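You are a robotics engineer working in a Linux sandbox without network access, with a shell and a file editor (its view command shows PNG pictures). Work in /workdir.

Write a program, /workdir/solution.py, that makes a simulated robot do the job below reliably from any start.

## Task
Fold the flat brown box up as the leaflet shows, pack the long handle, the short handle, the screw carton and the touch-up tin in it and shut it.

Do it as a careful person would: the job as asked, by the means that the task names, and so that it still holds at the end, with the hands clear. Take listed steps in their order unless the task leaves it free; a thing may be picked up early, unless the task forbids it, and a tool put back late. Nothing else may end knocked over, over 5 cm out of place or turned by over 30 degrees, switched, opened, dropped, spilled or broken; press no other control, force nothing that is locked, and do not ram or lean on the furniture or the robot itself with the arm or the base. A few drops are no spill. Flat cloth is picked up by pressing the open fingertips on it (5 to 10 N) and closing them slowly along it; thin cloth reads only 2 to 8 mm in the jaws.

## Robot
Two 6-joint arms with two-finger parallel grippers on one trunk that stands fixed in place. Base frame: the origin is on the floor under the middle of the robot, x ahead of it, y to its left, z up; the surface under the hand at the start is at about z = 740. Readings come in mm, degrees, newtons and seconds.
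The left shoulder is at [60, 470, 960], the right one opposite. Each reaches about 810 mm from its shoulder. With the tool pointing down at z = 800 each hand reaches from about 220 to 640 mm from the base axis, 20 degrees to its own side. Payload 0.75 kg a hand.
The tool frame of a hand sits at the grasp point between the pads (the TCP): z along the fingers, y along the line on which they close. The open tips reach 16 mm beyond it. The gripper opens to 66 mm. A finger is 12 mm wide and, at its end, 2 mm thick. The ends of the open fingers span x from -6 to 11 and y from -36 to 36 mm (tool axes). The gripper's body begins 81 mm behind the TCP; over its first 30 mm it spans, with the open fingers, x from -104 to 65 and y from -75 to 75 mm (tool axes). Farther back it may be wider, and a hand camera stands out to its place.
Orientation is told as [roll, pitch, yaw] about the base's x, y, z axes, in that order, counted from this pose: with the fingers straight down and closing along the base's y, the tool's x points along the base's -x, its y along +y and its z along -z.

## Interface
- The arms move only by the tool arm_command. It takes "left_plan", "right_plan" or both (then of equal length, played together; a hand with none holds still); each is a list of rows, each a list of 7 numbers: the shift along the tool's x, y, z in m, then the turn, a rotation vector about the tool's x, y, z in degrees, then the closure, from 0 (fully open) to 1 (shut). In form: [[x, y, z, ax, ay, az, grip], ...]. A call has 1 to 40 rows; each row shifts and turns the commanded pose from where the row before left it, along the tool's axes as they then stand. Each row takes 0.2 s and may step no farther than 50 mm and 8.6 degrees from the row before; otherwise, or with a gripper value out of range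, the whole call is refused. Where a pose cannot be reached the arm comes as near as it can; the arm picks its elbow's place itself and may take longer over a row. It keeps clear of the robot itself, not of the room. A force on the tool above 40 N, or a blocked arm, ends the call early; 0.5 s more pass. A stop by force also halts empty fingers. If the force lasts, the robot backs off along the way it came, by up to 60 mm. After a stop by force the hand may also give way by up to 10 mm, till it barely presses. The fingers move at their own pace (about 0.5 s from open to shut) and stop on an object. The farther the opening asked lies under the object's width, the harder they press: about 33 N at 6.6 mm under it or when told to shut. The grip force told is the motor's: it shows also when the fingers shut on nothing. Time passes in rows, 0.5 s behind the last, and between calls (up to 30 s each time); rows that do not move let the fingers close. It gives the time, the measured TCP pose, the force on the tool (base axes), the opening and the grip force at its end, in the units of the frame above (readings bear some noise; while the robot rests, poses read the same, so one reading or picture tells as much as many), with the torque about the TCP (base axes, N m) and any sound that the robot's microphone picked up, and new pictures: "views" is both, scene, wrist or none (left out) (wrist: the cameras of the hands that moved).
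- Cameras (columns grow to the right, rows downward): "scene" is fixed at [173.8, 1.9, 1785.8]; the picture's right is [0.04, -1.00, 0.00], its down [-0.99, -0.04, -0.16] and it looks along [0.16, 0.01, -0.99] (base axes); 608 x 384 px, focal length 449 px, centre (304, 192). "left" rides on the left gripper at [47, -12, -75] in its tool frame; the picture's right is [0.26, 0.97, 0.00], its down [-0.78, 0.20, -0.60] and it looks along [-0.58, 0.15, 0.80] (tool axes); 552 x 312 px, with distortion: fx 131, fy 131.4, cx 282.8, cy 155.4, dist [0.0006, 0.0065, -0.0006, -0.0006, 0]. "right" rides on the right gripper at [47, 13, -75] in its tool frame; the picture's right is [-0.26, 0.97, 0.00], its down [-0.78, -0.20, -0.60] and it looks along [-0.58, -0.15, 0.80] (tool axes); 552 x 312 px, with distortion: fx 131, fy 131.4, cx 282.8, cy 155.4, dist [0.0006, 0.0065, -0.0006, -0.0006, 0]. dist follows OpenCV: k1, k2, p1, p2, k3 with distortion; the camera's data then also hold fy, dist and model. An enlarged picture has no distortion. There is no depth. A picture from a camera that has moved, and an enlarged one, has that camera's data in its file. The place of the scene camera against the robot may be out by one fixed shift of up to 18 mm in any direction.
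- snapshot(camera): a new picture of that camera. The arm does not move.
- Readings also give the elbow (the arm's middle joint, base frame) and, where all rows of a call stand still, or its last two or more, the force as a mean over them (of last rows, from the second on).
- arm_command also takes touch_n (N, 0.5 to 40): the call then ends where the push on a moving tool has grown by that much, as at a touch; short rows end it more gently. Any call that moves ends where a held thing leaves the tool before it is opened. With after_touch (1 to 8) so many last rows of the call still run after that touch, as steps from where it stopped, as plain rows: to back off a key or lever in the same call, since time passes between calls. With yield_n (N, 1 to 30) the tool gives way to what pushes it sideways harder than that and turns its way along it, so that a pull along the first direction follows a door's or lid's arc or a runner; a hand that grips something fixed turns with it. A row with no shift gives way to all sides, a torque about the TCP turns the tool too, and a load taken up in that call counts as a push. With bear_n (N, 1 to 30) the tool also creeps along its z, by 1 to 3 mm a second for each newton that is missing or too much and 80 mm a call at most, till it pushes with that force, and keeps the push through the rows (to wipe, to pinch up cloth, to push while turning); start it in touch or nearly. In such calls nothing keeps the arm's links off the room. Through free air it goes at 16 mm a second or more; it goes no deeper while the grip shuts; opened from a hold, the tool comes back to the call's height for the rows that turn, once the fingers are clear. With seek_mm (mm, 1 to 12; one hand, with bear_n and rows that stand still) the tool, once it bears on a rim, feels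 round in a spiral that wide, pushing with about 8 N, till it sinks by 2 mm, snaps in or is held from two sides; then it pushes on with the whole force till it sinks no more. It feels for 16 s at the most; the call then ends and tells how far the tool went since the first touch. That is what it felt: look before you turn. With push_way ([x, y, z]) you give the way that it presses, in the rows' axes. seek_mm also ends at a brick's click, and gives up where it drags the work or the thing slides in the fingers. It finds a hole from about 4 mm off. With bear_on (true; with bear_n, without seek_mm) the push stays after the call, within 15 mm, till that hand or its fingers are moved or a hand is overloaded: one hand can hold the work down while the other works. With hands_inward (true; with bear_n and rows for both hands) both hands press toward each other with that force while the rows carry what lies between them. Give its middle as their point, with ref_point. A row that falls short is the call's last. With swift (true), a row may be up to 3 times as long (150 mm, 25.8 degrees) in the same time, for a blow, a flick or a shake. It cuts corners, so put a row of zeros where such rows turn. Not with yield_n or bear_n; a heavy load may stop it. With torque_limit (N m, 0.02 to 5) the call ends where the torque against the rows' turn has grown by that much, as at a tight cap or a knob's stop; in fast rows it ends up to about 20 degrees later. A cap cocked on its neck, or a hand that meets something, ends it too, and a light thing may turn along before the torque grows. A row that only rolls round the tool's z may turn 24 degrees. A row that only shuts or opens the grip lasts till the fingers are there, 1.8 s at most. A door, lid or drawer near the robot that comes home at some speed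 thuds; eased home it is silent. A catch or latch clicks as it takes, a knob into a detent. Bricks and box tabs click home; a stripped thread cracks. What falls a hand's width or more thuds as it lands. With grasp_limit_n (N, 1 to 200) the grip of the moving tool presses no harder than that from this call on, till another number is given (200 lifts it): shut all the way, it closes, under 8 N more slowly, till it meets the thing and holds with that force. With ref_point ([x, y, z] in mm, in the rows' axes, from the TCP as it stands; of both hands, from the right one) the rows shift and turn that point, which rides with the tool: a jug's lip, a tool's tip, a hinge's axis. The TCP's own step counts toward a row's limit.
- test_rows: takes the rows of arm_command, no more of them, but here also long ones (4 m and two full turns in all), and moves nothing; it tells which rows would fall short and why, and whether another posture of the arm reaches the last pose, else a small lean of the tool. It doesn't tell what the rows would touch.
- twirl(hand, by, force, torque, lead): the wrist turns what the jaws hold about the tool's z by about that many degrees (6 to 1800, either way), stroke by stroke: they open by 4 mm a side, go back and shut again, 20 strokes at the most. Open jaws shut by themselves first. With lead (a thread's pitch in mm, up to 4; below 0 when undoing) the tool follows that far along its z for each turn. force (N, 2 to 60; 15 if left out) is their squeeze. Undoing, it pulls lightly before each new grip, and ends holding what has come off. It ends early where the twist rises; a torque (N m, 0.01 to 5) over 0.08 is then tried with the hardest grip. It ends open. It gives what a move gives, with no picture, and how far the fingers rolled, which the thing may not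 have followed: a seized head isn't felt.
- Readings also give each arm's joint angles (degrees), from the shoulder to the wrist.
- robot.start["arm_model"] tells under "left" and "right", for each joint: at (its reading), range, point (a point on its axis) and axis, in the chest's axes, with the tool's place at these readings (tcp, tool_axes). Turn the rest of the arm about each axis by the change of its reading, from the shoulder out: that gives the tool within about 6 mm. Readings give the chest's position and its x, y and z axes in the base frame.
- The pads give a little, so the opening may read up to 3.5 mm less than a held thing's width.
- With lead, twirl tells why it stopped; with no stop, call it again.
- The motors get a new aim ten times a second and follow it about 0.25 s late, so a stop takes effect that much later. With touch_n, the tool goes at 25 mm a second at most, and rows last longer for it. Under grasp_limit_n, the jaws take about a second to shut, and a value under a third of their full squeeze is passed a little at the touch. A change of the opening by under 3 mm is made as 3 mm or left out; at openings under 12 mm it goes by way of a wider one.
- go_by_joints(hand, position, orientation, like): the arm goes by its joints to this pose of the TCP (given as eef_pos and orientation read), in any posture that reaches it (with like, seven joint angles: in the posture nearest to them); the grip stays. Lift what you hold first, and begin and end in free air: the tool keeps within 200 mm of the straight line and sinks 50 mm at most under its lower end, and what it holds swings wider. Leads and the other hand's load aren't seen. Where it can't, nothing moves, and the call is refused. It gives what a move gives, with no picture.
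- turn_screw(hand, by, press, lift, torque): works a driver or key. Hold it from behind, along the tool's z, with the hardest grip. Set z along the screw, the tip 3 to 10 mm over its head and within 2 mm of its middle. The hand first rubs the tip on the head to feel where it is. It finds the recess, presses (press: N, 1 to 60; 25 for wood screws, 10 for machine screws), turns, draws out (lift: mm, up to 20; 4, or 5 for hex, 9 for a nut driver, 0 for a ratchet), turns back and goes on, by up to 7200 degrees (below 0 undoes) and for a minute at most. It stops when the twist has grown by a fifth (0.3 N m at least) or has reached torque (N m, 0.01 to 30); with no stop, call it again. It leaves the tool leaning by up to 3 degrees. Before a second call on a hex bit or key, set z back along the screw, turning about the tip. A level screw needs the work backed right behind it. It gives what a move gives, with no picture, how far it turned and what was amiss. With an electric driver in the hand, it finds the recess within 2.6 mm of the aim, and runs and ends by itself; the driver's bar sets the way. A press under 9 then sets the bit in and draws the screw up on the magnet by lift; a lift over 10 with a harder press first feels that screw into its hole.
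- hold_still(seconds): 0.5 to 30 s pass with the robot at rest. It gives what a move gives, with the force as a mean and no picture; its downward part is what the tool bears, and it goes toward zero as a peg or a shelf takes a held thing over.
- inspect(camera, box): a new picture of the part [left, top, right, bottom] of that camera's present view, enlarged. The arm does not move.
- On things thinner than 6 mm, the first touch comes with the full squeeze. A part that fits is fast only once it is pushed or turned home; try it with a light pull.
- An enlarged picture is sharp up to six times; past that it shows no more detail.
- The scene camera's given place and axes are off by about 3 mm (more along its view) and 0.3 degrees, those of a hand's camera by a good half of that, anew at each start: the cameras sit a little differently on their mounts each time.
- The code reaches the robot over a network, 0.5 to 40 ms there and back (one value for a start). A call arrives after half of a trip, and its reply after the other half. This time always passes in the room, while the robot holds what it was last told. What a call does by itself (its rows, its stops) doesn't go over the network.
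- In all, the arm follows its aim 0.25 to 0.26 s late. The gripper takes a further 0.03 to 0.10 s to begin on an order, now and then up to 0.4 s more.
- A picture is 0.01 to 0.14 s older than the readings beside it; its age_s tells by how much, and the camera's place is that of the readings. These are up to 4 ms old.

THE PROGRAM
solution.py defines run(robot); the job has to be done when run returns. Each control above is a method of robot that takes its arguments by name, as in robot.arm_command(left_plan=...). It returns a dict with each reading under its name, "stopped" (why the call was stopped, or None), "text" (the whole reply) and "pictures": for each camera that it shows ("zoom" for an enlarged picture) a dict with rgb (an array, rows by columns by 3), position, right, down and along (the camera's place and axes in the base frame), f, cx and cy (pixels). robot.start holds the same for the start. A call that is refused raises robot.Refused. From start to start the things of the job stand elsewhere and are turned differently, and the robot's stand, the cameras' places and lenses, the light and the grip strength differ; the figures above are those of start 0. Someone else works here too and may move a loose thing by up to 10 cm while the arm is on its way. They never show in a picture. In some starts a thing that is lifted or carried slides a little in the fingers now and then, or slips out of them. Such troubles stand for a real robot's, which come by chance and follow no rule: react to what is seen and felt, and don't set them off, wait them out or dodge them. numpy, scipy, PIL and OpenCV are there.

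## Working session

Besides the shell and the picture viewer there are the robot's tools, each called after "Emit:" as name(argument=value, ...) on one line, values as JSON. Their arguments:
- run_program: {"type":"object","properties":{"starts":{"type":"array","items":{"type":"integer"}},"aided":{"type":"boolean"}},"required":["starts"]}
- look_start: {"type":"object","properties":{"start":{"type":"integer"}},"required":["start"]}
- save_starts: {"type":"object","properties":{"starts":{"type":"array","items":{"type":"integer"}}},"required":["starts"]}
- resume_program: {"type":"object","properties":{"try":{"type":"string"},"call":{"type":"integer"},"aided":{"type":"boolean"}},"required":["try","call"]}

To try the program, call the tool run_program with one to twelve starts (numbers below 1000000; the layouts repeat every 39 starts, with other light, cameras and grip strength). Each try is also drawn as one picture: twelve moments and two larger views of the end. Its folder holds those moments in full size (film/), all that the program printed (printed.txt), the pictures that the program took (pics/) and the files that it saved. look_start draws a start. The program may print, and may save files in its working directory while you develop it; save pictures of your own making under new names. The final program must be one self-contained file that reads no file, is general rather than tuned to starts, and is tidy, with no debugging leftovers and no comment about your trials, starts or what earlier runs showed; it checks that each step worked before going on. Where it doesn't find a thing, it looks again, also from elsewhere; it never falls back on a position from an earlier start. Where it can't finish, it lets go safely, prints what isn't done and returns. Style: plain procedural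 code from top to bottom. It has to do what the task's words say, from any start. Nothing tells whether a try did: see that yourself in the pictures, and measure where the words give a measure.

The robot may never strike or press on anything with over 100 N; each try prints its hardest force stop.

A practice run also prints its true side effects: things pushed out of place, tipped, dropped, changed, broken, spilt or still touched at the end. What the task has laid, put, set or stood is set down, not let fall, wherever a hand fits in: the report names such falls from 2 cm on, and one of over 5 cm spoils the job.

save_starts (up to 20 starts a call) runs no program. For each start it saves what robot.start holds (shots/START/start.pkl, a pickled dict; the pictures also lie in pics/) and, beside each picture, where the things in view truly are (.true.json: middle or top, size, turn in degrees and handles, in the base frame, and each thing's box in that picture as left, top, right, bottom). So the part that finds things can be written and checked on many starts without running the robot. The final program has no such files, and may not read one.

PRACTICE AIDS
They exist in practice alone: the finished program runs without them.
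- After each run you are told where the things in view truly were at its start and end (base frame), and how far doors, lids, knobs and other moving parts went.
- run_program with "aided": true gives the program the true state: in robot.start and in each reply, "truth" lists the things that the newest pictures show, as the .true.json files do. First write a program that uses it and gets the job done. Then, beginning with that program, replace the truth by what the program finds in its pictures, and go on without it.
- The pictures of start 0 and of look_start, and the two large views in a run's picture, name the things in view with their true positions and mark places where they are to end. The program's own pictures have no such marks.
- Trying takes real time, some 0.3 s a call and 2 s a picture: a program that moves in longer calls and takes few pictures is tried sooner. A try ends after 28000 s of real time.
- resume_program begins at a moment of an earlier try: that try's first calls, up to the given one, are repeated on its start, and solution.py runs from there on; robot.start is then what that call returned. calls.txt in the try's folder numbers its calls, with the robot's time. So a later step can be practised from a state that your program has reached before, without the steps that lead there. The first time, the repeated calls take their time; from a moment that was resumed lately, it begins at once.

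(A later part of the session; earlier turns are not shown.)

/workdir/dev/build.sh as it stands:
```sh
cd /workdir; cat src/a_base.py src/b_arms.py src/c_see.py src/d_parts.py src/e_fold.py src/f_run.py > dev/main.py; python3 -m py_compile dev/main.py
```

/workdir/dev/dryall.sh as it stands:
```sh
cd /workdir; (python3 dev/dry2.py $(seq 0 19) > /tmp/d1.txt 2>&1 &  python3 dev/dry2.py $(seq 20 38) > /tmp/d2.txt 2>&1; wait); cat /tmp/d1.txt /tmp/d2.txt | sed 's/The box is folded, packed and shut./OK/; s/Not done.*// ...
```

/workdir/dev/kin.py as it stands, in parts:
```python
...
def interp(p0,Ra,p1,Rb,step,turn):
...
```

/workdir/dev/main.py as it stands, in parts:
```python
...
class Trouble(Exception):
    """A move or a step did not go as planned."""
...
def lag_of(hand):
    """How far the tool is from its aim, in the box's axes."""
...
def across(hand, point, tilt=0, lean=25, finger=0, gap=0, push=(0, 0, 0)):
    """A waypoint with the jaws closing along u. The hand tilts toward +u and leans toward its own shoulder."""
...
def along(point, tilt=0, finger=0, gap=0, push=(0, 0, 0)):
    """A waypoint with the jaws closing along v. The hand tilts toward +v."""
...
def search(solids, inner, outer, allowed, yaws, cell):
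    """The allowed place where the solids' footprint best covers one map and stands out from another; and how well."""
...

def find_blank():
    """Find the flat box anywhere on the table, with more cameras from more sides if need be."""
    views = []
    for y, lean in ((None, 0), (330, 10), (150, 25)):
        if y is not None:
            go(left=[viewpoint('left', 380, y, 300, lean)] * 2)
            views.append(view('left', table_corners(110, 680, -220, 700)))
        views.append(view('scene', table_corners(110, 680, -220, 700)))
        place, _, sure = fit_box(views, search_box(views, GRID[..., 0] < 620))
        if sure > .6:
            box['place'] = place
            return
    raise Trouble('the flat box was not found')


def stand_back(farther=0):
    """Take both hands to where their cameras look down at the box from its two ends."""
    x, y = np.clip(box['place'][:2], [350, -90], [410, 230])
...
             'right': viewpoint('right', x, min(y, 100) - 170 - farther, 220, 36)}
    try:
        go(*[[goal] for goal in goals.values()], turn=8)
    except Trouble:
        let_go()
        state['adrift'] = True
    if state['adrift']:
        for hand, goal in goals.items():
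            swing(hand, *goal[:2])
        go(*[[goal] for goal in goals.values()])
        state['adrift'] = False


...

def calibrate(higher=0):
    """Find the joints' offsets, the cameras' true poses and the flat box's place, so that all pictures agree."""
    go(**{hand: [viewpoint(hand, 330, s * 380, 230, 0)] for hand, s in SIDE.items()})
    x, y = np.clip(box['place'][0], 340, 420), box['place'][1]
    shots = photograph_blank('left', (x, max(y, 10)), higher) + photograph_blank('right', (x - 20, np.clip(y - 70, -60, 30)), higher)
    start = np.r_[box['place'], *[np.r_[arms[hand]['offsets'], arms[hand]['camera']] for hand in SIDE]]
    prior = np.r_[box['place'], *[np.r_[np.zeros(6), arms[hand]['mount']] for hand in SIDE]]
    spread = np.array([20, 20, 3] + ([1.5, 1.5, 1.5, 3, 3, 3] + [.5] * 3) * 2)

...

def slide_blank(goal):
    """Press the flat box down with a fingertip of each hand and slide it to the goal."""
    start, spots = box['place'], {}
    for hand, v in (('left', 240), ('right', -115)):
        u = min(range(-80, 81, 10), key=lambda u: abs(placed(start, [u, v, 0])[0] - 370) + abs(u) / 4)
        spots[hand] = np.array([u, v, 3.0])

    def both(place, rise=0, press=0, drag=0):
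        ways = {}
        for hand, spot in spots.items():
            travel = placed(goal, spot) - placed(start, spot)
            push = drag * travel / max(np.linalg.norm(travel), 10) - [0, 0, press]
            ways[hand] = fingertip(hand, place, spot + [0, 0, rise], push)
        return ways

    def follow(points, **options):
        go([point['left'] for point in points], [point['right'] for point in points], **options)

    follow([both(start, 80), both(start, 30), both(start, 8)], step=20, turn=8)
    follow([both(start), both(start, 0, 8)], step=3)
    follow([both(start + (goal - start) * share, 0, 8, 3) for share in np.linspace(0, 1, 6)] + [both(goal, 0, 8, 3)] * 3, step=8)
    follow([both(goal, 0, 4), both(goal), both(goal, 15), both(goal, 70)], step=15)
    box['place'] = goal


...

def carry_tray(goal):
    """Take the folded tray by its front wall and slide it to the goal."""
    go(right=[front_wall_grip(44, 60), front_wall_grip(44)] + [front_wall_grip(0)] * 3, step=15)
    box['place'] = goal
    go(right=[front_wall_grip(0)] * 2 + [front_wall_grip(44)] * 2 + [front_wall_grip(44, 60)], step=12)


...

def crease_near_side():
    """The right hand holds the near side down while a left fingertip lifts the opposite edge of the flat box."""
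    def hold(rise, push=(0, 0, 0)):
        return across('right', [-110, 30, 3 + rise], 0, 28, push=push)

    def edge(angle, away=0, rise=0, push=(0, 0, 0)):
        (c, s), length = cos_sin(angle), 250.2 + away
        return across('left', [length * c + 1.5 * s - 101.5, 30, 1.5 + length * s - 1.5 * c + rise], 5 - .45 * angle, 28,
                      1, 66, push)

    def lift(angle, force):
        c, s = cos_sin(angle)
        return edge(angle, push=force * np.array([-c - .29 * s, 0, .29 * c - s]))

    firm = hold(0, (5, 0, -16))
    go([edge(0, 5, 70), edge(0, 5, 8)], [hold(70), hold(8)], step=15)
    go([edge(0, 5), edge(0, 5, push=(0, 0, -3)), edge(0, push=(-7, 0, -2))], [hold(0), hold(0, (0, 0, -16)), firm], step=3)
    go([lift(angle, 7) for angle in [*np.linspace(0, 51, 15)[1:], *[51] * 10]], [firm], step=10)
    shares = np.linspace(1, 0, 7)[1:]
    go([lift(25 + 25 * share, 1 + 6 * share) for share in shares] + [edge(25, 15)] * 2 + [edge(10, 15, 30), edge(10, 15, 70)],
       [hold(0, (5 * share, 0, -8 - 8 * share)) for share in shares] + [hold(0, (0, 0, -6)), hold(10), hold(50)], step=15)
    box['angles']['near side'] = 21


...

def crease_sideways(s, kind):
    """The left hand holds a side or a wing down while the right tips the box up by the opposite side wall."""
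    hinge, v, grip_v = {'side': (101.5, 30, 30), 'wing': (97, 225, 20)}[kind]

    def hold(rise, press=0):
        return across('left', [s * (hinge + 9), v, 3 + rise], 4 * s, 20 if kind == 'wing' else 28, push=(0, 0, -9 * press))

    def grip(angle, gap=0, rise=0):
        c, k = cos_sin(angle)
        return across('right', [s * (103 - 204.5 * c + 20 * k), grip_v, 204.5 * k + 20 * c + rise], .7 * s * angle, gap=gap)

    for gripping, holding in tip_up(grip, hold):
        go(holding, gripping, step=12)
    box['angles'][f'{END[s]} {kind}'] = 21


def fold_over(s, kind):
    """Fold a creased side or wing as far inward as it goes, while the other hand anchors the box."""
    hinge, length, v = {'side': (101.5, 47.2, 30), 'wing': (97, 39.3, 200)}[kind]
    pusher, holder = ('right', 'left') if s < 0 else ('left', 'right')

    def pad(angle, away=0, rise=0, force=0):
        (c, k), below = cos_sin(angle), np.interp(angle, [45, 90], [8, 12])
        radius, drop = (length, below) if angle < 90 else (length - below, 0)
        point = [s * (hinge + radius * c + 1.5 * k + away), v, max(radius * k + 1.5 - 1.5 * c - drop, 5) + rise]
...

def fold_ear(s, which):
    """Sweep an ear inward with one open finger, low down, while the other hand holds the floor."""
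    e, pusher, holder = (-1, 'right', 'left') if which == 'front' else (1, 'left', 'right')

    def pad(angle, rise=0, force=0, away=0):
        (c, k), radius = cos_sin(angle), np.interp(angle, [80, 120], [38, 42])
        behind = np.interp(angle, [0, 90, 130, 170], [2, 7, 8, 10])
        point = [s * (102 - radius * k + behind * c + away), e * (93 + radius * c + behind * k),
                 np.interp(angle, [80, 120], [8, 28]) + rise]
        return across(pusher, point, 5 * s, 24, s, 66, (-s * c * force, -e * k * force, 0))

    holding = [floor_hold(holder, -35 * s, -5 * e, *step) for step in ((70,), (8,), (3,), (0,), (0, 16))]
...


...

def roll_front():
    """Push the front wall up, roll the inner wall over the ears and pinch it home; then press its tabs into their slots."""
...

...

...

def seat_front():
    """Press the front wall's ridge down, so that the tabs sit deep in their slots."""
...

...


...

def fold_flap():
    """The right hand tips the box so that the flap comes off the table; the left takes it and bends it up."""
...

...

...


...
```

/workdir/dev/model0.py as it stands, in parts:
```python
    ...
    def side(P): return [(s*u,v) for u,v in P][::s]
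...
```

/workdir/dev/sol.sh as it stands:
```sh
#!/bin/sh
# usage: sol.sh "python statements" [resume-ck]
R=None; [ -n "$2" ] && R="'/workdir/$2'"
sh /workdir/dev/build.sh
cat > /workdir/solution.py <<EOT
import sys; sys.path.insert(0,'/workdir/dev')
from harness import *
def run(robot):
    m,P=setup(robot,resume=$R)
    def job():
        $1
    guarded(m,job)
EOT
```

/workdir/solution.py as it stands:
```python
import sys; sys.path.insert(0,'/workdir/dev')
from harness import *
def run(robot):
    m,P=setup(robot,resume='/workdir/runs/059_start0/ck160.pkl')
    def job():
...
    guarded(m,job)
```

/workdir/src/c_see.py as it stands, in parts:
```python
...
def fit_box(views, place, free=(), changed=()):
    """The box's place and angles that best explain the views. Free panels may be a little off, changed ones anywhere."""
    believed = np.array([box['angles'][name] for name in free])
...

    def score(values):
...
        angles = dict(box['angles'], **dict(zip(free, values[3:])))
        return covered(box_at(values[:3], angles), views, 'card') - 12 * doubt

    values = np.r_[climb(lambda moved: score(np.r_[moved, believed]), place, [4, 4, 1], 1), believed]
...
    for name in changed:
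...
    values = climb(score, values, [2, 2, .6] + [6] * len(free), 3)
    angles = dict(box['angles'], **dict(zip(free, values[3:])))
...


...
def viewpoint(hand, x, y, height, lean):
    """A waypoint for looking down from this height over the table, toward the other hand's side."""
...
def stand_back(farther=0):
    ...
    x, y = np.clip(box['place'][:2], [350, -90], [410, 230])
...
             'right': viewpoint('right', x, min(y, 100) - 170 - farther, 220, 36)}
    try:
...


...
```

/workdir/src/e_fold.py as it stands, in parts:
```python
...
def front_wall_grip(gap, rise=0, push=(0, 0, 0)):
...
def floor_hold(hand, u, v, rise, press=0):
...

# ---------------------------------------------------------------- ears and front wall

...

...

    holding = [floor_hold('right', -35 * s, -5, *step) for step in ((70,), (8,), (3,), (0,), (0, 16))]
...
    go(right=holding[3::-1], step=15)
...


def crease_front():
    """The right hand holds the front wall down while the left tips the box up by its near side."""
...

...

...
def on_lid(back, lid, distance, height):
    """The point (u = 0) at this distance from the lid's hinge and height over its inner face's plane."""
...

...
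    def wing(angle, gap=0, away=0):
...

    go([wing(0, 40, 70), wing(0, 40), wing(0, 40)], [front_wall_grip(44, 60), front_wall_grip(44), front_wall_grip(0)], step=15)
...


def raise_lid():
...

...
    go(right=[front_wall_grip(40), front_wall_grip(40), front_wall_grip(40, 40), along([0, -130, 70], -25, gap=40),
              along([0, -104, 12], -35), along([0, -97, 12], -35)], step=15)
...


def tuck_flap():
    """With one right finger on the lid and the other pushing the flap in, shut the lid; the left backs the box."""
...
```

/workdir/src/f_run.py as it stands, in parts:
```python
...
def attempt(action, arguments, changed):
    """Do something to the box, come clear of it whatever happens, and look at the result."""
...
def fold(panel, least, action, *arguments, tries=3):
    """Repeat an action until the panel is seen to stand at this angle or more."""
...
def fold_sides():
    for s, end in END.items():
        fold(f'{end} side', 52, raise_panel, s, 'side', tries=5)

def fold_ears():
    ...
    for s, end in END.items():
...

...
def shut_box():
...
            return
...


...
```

```bash
cd /workdir; python3 - <<'E'
import re
s=open('src/e_fold.py').read()
a=s.index('def square_side(s):'); b=s.index('# ---------------------------------------------------------------- ears and front wall')
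s=s[:a].rstrip()+'\n\n\n'+s[b:]
a=s.index('def crease_front():')
s=s[:a]+'''def pinch_back_ear(s):
    """Pinch a back ear flat against its side. That stands the side upright and keeps the ear off the back wall's way."""
    def jaws(v, inward, outward, rise=0):
        return across('left', [s * (101.5 + (outward - inward) / 2), v, 16 + rise], -3, 24, gap=max(0, inward + outward))

    holding = [floor_hold('right', -35 * s, -5, *step) for step in ((70,), (8,), (3,), (0,), (0, 16))]
    go([jaws(118, 36, 18, 70), jaws(118, 36, 18, 50)], holding, step=12)
    sweep = [jaws(118, 36, 18), jaws(95, 36, 18), jaws(80, 34, 16), jaws(67, 26, 11), jaws(57, 15, 6)]
    go(sweep + [jaws(55, 1, -1)] * 12, step=8)
    go(sweep[:1:-1] + [jaws(85, 34, 16, 55)], step=10, rubbing=True)
    go(right=holding[3::-1], step=15)
    box['angles'].update({f'{END[s]} side': 88, f'{END[s]} back ear': 93})


'''+s[a:]
a=s.index('def raise_lid():'); b=s.index('def tuck_flap():')
s=s[:a]+'''def crease_lid():
    """Lift the lid by a wing, so that it stays high enough for a finger to get under it."""
    def wing(angle, gap=0, away=0):
        return across('left', on_lid(.85 * angle, .15 * angle, 95, 18 + away) + [-95, 0, 0], 5, 25 - .7 * angle, gap=gap)

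    go([wing(0, 40, 70), wing(0, 40), wing(0, 40)], [front_wall_grip(44, 60), front_wall_grip(44), front_wall_grip(0)], step=15)
    go([wing(0)] * 9, [front_wall_grip(0, push=(0, 0, -6))], grasp_limit_n=15)
    go([wing(angle) for angle in [*np.linspace(0, 78, 14)[1:], *[78] * 12]], step=12)
    go([wing(65), wing(50), wing(38), wing(32, 30), wing(32, 30), wing(32, 30, 60)], step=12, grasp_limit_n=200)
    go(right=[front_wall_grip(0), front_wall_grip(44), front_wall_grip(44), front_wall_grip(44, 60)], step=15)
    box['angles']['back wall'] = 22


def raise_lid():
    """Get a finger behind the lid, push the back wall upright and bend the lid over until it hangs above the tray."""
    def behind(back, lid, distance, away=0):
        point = on_lid(back, lid, distance, -1.5 - away)
        return along([0, point[1], max(point[2], 50)], np.interp(back + lid, [30, 90, 150], [72, 42, 50]))

    back, lid = box['angles']['back wall'], box['angles']['lid']
    go([along([0, 360, 220], 30, gap=0), behind(back, lid, 225, 35), behind(back, lid, 148, 25)],
       [front_wall_grip(44, 60), front_wall_grip(44), front_wall_grip(0)], step=20)
    go([behind(back + (90 - back) * share, lid + 10 * share, np.interp(share, [.4, 1], [148, 95]))
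        for share in np.linspace(0, 1, 11)], [front_wall_grip(0, push=(0, 0, -6))], step=10)
    go(right=[front_wall_grip(40), front_wall_grip(40), front_wall_grip(40, 40), along([0, -130, 70], -25, gap=40),
              along([0, -104, 12], -35), along([0, -97, 12], -35)], step=15)
    go([behind(90, angle, 85) for angle in np.linspace(min(lid + 12, 60), 60, 9)], step=8)
    if lag_of('left')[2] > 15:
        raise Trouble('the lid does not go down')


'''+s[b:]
open('src/e_fold.py','w').write(s)
s=open('src/f_run.py').read()
s=s.replace("attempt(square_side, [s], [f'{end} side'])","attempt(pinch_back_ear, [s], [f'{end} side'])")
s=s.replace("""    fold('lid', 80, shut_lid, tries=1)
""","""    angles = box['angles']
    for _ in range(5):
        attempt(shut_lid if angles['back wall'] + angles['lid'] > 14 else crease_lid, [], ['back wall', 'lid'])
        angles = box['angles']
        if angles['back wall'] + angles['lid'] > 168:
            return
    raise Trouble('the lid does not stay shut')
""")
s=s.replace("fold(f'{end} side', 65,","fold(f'{end} side', 52,")
open('src/f_run.py','w').write(s)
s=open('src/c_see.py').read()
s=s.replace("""        doubt = np.minimum(((values[3:] - believed) / 10) ** 2, 9).sum() + np.maximum(-values[3:], 0).sum()
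""","""        doubt = np.minimum(((values[3:] - believed) / 10) ** 2, 9).sum() + 20 * abs(values[3:] - np.clip(values[3:], 0, most)).sum()
""")
s=s.replace("""    believed = np.array([box['angles'][name] for name in free])
""","""    believed = np.array([box['angles'][name] for name in free])
    most = np.array([93 if name in ('back wall', 'lid', 'front wall') else 150 for name in free])
""")
s=s.replace("""    for name in changed:
        unit = np.eye(len(values))[3 + free.index(name)]
        values = max([values] + [values + unit * (angle - values @ unit) for angle in range(0, 150, 6)], key=score)
""","""    trials = np.array([values])
    for name in changed:
        angles = np.arange(0, most[free.index(name)], 6 * len(changed))
        trials = np.repeat(trials, len(angles), 0)
        trials[:, 3 + free.index(name)] = np.resize(angles, len(trials))
    values = max([values, *trials], key=score)
""")
s=s.replace("""    goals = {'left': viewpoint('left', x, y + 230 + farther, 220, 30),""","""    beyond = 330 if box['angles']['front wall'] > 60 and y < 0 else 230
    goals = {'left': viewpoint('left', x, y + beyond + farther, 220, 30),""")
open('src/c_see.py','w').write(s)
E
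dev/sol.sh "P.film='scene'; [m.attempt(m.pinch_back_ear,[s],[e+' side']) for s,e in m.END.items()]; P.film=None; m.fold_front(); m.fold_wings(); m.fold_lid_flap(); m.pack_parts(); P.film='scene'; m.shut_box()" runs/059_start0/ck160.pkl; sh dev/dryall.sh | tail -5
```

```text
39
```

Emit:
resume_program(try="059_start0", call=160, aided=true)

```text
start 0: the program ran to its end; ended at 846 s after 198 calls; force stops 0; side effects: none; picture: runs/061_start0/film.png
truly, at the start (base frame, mm): flat brown box middle [444.0, 77.0, 741.0], turned -7.0 degrees; long handle middle [564.0, -198.0, 748.0], turned 90.0 degrees; flat brown box inside top [444.0, 79.0, 743.0], turned -7.0 degrees; short handle middle [334.0, -157.0, 748.0], turned -140.0 degrees; screw carton middle [468.0, -229.0, 750.0], turned 77.0 degrees; touch-up tin middle [293.0, -296.0, 751.0], turned 133.0 degrees; flat brown box left side middle [319.0, 93.0, 741.0], turned to 0.0 degrees (shut 90.0, open 0.0); flat brown box left front ear middle [304.0, -23.0, 741.0], turned to 0.0 degrees (shut 90.0, open 0.0); flat brown box front wall middle [429.0, -38.0, 742.0], turned to 0.0 degrees (shut 90.0, open 0.0); flat brown box wall top middle [426.0, -65.0, 742.0], turned to 0.0 degrees (shut 90.0, open 0.0); flat brown box inner wall middle [422.0, -91.0, 742.0], turned to 0.0 degrees (shut 90.0, open 0.0); flat brown box left back ear middle [334.0, 207.0, 741.0], turned to 0.0 degrees (shut 90.0, open 0.0); flat brown box back wall middle [458.0, 192.0, 741.0], turned to 0.0 degrees (shut 90.0, open 0.0); flat brown box right side middle [568.0, 62.0, 741.0], turned to 0.0 degrees (shut 90.0, open 0.0); flat brown box right front ear middle [553.0, -55.0, 742.0], turned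 to -0.0 degrees (shut 90.0, open 0.0); flat brown box right back ear middle [583.0, 176.0, 741.0], turned to 0.0 degrees (shut 90.0, open 0.0)
truly, at the end (base frame, mm): flat brown box middle [407.0, -62.0, 741.0], turned -3.0 degrees; flat brown box inside top [407.0, -61.0, 743.0], turned -3.0 degrees; short handle middle [368.0, -54.0, 751.0], turned 2.0 degrees; screw carton middle [390.0, -107.0, 753.0], turned 180.0 degrees; touch-up tin middle [461.0, -66.0, 754.0], turned 128.0 degrees; flat brown box wall top middle [402.0, -151.0, 790.0], turned to 85.4 degrees (shut 90.0, open 0.0); flat brown box front wall middle [402.0, -154.0, 766.0], turned to 89.4 degrees (shut 90.0, open 0.0); flat brown box lid flap middle [403.0, -143.0, 768.0], turned to 87.5 degrees (shut 90.0, open 0.0); flat brown box inner wall middle [403.0, -147.0, 766.0], turned to 93.7 degrees (shut 90.0, open 0.0); flat brown box right front ear middle [475.0, -154.0, 766.0], turned to 89.6 degrees (shut 90.0, open 0.0); flat brown box left front ear middle [330.0, -147.0, 766.0], turned to 89.6 degrees (shut 90.0, open 0.0); flat brown box lid middle [407.0, -56.0, 789.0], turned to 92.3 degrees (shut 90.0, open 0.0); flat brown box right lid wing middle [501.0, -64.0, 770.0], turned to 98.1 degrees (shut 90.0, open 0.0); flat brown box right side middle [508.0, -67.0, 766.0], turned to 89.8 degrees (shut 90.0, open 0.0); flat brown box left lid wing middle [311.0, -55.0, 770.0], turned to 93.5 degrees (shut 90.0, open 0.0); flat brown box left side middle [305.0, -58.0, 766.0], turned to 89.7 degrees (shut 90.0, open 0.0)
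truly, parts that move: flat brown box left side turns from 90 (shut) to 0 (open) degrees: 0 at the start, 0 to 148 on the way, 89.7 at the end; flat brown box left front ear turns from 90 (shut) to 0 (open) degrees: 0 at the start, -26.8 to 156.9 on the way, 89.6 at the end; flat brown box front wall turns from 90 (shut) to 0 (open) degrees: 0 at the start, 0 to 91.2 on the way, 89.4 at the end; flat brown box wall top turns from 90 (shut) to 0 (open) degrees: 0 at the start, 0 to 98 on the way, 85.4 at the end; flat brown box inner wall turns from 90 (shut) to 0 (open) degrees: 0 at the start, 0 to 109.8 on the way, 93.7 at the end; flat brown box left back ear turns from 90 (shut) to 0 (open) degrees: 0 at the start, -27.1 to 172 on the way, 95.7 at the end; flat brown box back wall turns from 90 (shut) to 0 (open) degrees: 0 at the start, -9.6 to 90.7 on the way, 88.2 at the end; flat brown box right side turns from 90 (shut) to 0 (open) degrees: 0 at the start, -0.3 to 159.8 on the way, 89.8 at the end
```

```bash
cd /workdir; grep -E '^#|pinch|_lid|tuck' runs/061_start0/out.txt | cut -c1-200
```

```text
161 pinch_back_ear  L[-94 116 82]e[-0 -1 -2]F[1 -0 4]g54 R[38 -14 16]e[0 -1 -1]F[3 3 20]g0 nS=74 nfe=86 nbe=86 fS=73 ffe=86 fbe=78 L=-2
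162 pinch_back_ear  L[-98 60 32]e[3 6 -2]F[3 5 7]g7 r[39 -15 16]e[1 -2 -1]F[1 -1 23]g0 nS=89 nbe=172
163 pinch_back_ear  L[-92 85 88]e[1 0 -1]F[-1 -0 -6]g50 r[39 -15 16]e[1 -2 -1]F[2 -0 22]g0 nS=81 nbe=98
164 pinch_back_ear  l[-91 85 89]e[3 0 0]F[-1 -0 -4]g50 R[38 -14 86]e[0 -1 -1]F[-0 -1 -5]g0 
# 168 look_at_box 1s [429.3 36.1 -7.5] err[-4.7 -1.9 0.1] nS81/85 fS73/75 nfe85/92 ffe86/88 nbe98/93 fbe77/80 sure 1.00
169 pinch_back_ear  L[91 117 82]e[-0 -0 -2]F[1 0 2]g54 R[-33 -15 16]e[-1 -2 -1]F[-1 -2 22]g0 
170 pinch_back_ear  L[101 61 33]e[1 7 -1]F[-15 14 7]g6 r[-32 -15 16]e[0 -2 -1]F[-2 -3 24]g0 fS=92 fbe=172
171 pinch_back_ear  L[93 85 89]e[2 1 -0]F[-2 0 -4]g50 r[-32 -15 16]e[-0 -2 -1]F[0 -3 24]g0 fS=85 fbe=96
172 pinch_back_ear  l[94 85 90]e[2 1 2]F[1 -1 -4]g50 R[-33 -15 86]e[-1 -2 -0]F[-1 -1 -5]g0 
# 176 look_at_box 1s [429.8 35.1 -8.1] err[-4.0 -2.1 0.0] fS85/86 nfe85/92 fbe96/98 sure 1.00
# 184 look_at_box 1s [431.6 35.3 -8.1] err[-4.0 -1.9 0.1] nS85/87 F17/19 nfe85/92 sure 1.00
# 202 look_at_box 1s [436.6 32.8 -7.2] err[-3.6 -1.7 0.2] nS90/92 fS90/93 F89/90 T85/80 I94/100 nfe90/92 ffe90/82 fbe96/104 sure 1.00
# 208 look_at_box 1s [397.0 -50.5 0.0] err[0.6 -2.0 0.6] ffe90/82 fbe96/104 sure 0.99
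# 216 look_at_box 1s [397.5 -52.8 0.4] err[-1.8 -1.5 0.1] ffe90/82 fbe96/104 nW20/22 sure 0.99
# 230 look_at_box 1s [398.2 -53.8 -0.4] err[-4.7 -2.1 -0.6] ffe90/82 fbe96/104 nW98/101 sure 0.99
# 238 look_at_box 1s [402.2 -54.8 -0.2] err[1.2 -2.4 0.7] ffe90/82 fbe96/104 fW21/18 sure 0.99
# 252 look_at_box 1s [405.8 -55.8 -1.9] err[-3.6 -2.3 -0.4] ffe90/82 fbe96/103 nW92/94 fW98/101 sure 0.99
# 262 look_at_box 1s [405.8 -57.8 -1.8] err[-4.0 -2.4 -0.6] P67/66 ffe90/82 fbe96/104 sure 0.98
# 269 look_at_box 1s [405.8 -58.0 -1.8] err[-4.0 -2.6 -0.6] T87/79 I93/100 ffe90/82 fbe96/104 sure 0.98
# 274 survey 4s long [386 -264]err[-2 0 0] short[375 -350]err[-3 0 1] screw[469 -230]err[1 -0 -2] touch[290 -295]err[-3 1 0]
# 278 look_at_part 1s long [383 -264]err[-5 -0 0]
# 287 look_at_part 1s short[374 -352]err[-4 -2 0]
# 296 look_at_part 1s screw[470 -231]err[2 -2 -2]
# 305 look_at_part 0s touch None
#! Moving the touch-up tin: the touch-up tin is not where it was
# 313 look_at_box 1s [405.2 -61.0 -1.8] err[-4.3 -3.0 -0.6] T87/79 I93/100 ffe90/82 fbe96/104 sure 0.99
# 318 survey 1s touch[350 -282]err[-2 -0 0]
# 322 look_at_part 0s touch[350 -284]err[-2 -2 0]
# 332 look_at_box 1s [405.2 -61.0 -1.8] err[-4.3 -3.0 -0.6] T87/79 I93/100 ffe90/82 fbe96/104 sure 0.99
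333 crease_lid  L[-93 234 37]e[0 0 0]F[1 0 3]g39 R[1 -89 38]e[-2 -1 0]F[-2 -3 6]g8 T=87
334 crease_lid  L[-94 234 36]e[-0 0 -1]F[-3 1 3]g2 R[1 -89 38]e[-2 -1 0]F[4 4 16]g9 nW=95
335 crease_lid  L[-93 109 152]e[0 1 -5]F[-7 16 -6]g3 r[1 -90 38]e[-2 -2 -0]F[1 1 15]g9 nW=92 L=3
336 crease_lid  L[-93 166 156]e[1 -1 -0]F[0 2 -4]g30 r[1 -88 38]e[-2 -0 -0]F[2 2 13]g9 nW=94 L=-1
337 crease_lid  l[-92 165 158]e[2 -1 2]F[-0 0 -4]g30 R[1 -89 98]e[-2 -1 -0]F[-1 -1 -5]g44 
# 341 look_at_box 1s [405.2 -60.0 -2.6] err[-4.0 3.0 -0.9] T86/79 I93/100 B0/12 L-1/12 ffe90/82 fbe96/104 sure 0.98
342 raise_lid  L[6 299 55]e[3 -0 -0]F[-6 2 5]g0 R[1 -89 38]e[-2 -1 -0]F[1 2 3]g26 
343 raise_lid  L[5 69 149]e[2 1 -0]F[-6 9 3]g0 R[0 -90 34]e[-3 -2 -4]F[2 2 12]g9 I=94 B=91 L=20
344 raise_lid  l[6 68 150]e[3 -0 0]F[-4 5 3]g0 R[3 -108 25]e[-0 -2 0]F[-6 -4 3]g0 T=85
345 raise_lid  L[6 31 106]e[3 0 2]F[-4 8 5]g0 r[4 -108 25]e[1 -1 0]F[-4 -2 3]g0 L=57
346 tuck_flap  l[5 29 105]e[2 -1 1]F[-4 4 2]g0 R[1 -75 123]e[-2 -0 2]F[2 2 3]g66 L=65
347 tuck_flap  L[4 100 51]e[1 -1 -1]F[-8 8 2]g0 r[1 -76 120]e[-2 -2 -1]F[1 2 4]g66 
348 tuck_flap  l[4 100 51]e[1 -1 -1]F[-7 6 2]g0 R[2 -80 111]e[-1 -0 1]F[2 2 4]g66 L=70
349 tuck_flap  L[3 98 51]e[0 -3 -1]F[-2 12 2]g0 R[0 -51 108]e[-3 -0 4]F[-10 -18 2]g45 P=116
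350 tuck_flap  L[3 98 51]e[0 -3 -1]F[-0 11 2]g0 R[-0 -59 81]e[-3 -1 2]F[7 -1 0]g45 B=89 L=81
351 tuck_flap  L[4 98 52]e[1 -3 -1]F[2 -2 2]g0 R[0 -69 77]e[-3 -1 -2]F[-7 -7 2]g66 B=91 P=95 L=82
352 tuck_flap  L[2 97 51]e[-1 -4 -1]F[-2 3 0]g0 R[-0 -71 61]e[-3 -3 -6]F[3 2 22]g66 P=89 L=92
353 tuck_flap  L[3 106 48]e[0 -0 -4]F[8 -8 -4]g0 R[1 -70 81]e[-2 -2 -1]F[-2 -1 -6]g66 nbe=96 B=88
354 tuck_flap  L[5 160 174]e[2 -1 -1]F[8 -7 -1]g0 R[2 -69 136]e[-1 -1 -1]F[-1 -1 -5]g66 
# 358 look_at_box 1s [405.5 -61.8 -2.8] err[-1.6 48.2 -3.5] I94/100 B88/92 L92/90 P88/88 ffe90/82 fbe96/104 fW98/90 sure 0.97
```

View /workdir/runs/061_start0/film/11_846s.png

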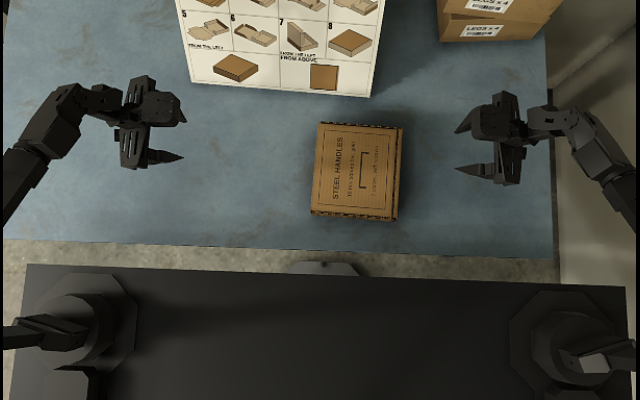

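```bash
cd /workdir; cat > dev/sum.py <<'E'
"compact summary of runs: python3 dev/sum.py 062 [start]"
import sys,glob,re
for d in sorted(glob.glob(f'/workdir/runs/{sys.argv[1]}_start{sys.argv[2] if len(sys.argv)>2 else "*"}'),key=lambda d:int(d.split('start')[1])):
    print('==',d.split('/')[-1]); last=''; out=[]
    KEY={'crease_near_side':'nS','fold_over':'nS fS nW fW','tip_up':'','crease_sideways':'nS fS nW fW','fold_ear':'nfe ffe nbe fbe','pinch_back_ear':'nS fS nbe fbe','crease_front':'F','roll_front':'F T I','fold_flap':'P','seat_front':'T','crease_lid':'B L','tuck_flap':'B L P nW fW','raise_lid':'B L P'}
    prev={}
    for l in open(d+'/out.txt'):
        l=l.rstrip()
        if l.startswith('#!'):
            l=re.sub(r' \(the readings.*|; the commanded.*','',l); out.append('\n  '+l[:230]+'\n ')
        elif l.startswith('#'):
            w=l.split()
            if w[2]=='look_at_box':
                a={k:(t,e) for k,t,e in re.findall(r'(\w+?)(-?\d+)/(-?\d+)',l)}
                keys=KEY.get(last,'').split()
                s=' '.join(f'{k}{t}/{e}' for k,(t,e) in a.items() if k in keys and prev.get(k)!=t); prev.update({k:t for k,(t,e) in a.items() if k in keys})
                p=re.search(r'\[(\S+) (\S+) (\S+)\]',l); sure=float(w[-1])
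                pl=f'@{float(p[1]):.0f},{float(p[2]):.0f},{float(p[3]):.0f}' if last in('slide_blank','carry_tray','roll_front','tuck_flap','seat_front') or last=='fold_over' else ''
                out.append(f'{w[1]}:{last[:10]} {s}{pl}'+(f' sure{sure}' if sure<.88 else '')+';'); last=''
            elif w[2]=='calibrate': out.append(f'{w[1]}:cal {w[4]} '+(re.search(r'err\[.*?\]',l) or [''])[0]+';')
            elif w[2]=='find_blank': out.append('blank'+' '.join(w[4:7])+' '+w[-1]+';')
            else:
                t=' '.join(w[4:]); t=re.sub(r'\[\d+ -?\d+\]err','',t) if w[2]!='survey' or any('survey' in o for o in out) else t
                out.append(f'{w[1]}:{w[2][-6:] if w[2]=="survey" else ""} {t};')
        else:
            w=l.split()
            if len(w)>1 and w[1] not in('stand_back','swing','let_go'): last=w[1]
    print(' ',' '.join(out))
E
python3 dev/sum.py 061; dev/sol.sh "m.run(P)"
```

```text
== 061_start0
  168:pinch_back nS81/85 fS73/75 nbe98/93 fbe77/80; 176:pinch_back fS85/86 fbe96/98; 184:crease_fro F17/19; 202:roll_front F89/90 T85/80 I94/100@437,33,-7; 208:carry_tray @397,-50,0; 216:crease_sid nW20/22; 230:fold_over nW98/101@398,-54,-0; 238:crease_sid fW21/18; 252:fold_over nW92/94 fW98/101@406,-56,-2; 262:fold_flap P67/66; 269:seat_front T87/79@406,-58,-2; 274:survey long [386 -264]err[-2 0 0] short[375 -350]err[-3 0 1] screw[469 -230]err[1 -0 -2] touch[290 -295]err[-3 1 0]; 278: long [-5 -0 0]; 287: short[-4 -2 0]; 296: screw[2 -2 -2]; 305: touch None; 
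  #! Moving the touch-up tin: the touch-up tin is not where it was
  313:move_part ; 318:survey touch[-2 -0 0]; 322: touch[-2 -2 0]; 332:pack_parts ; 341:crease_lid B0/12 L-1/12; 358:tuck_flap B88/92 L92/90 P88/88@406,-62,-3;
```

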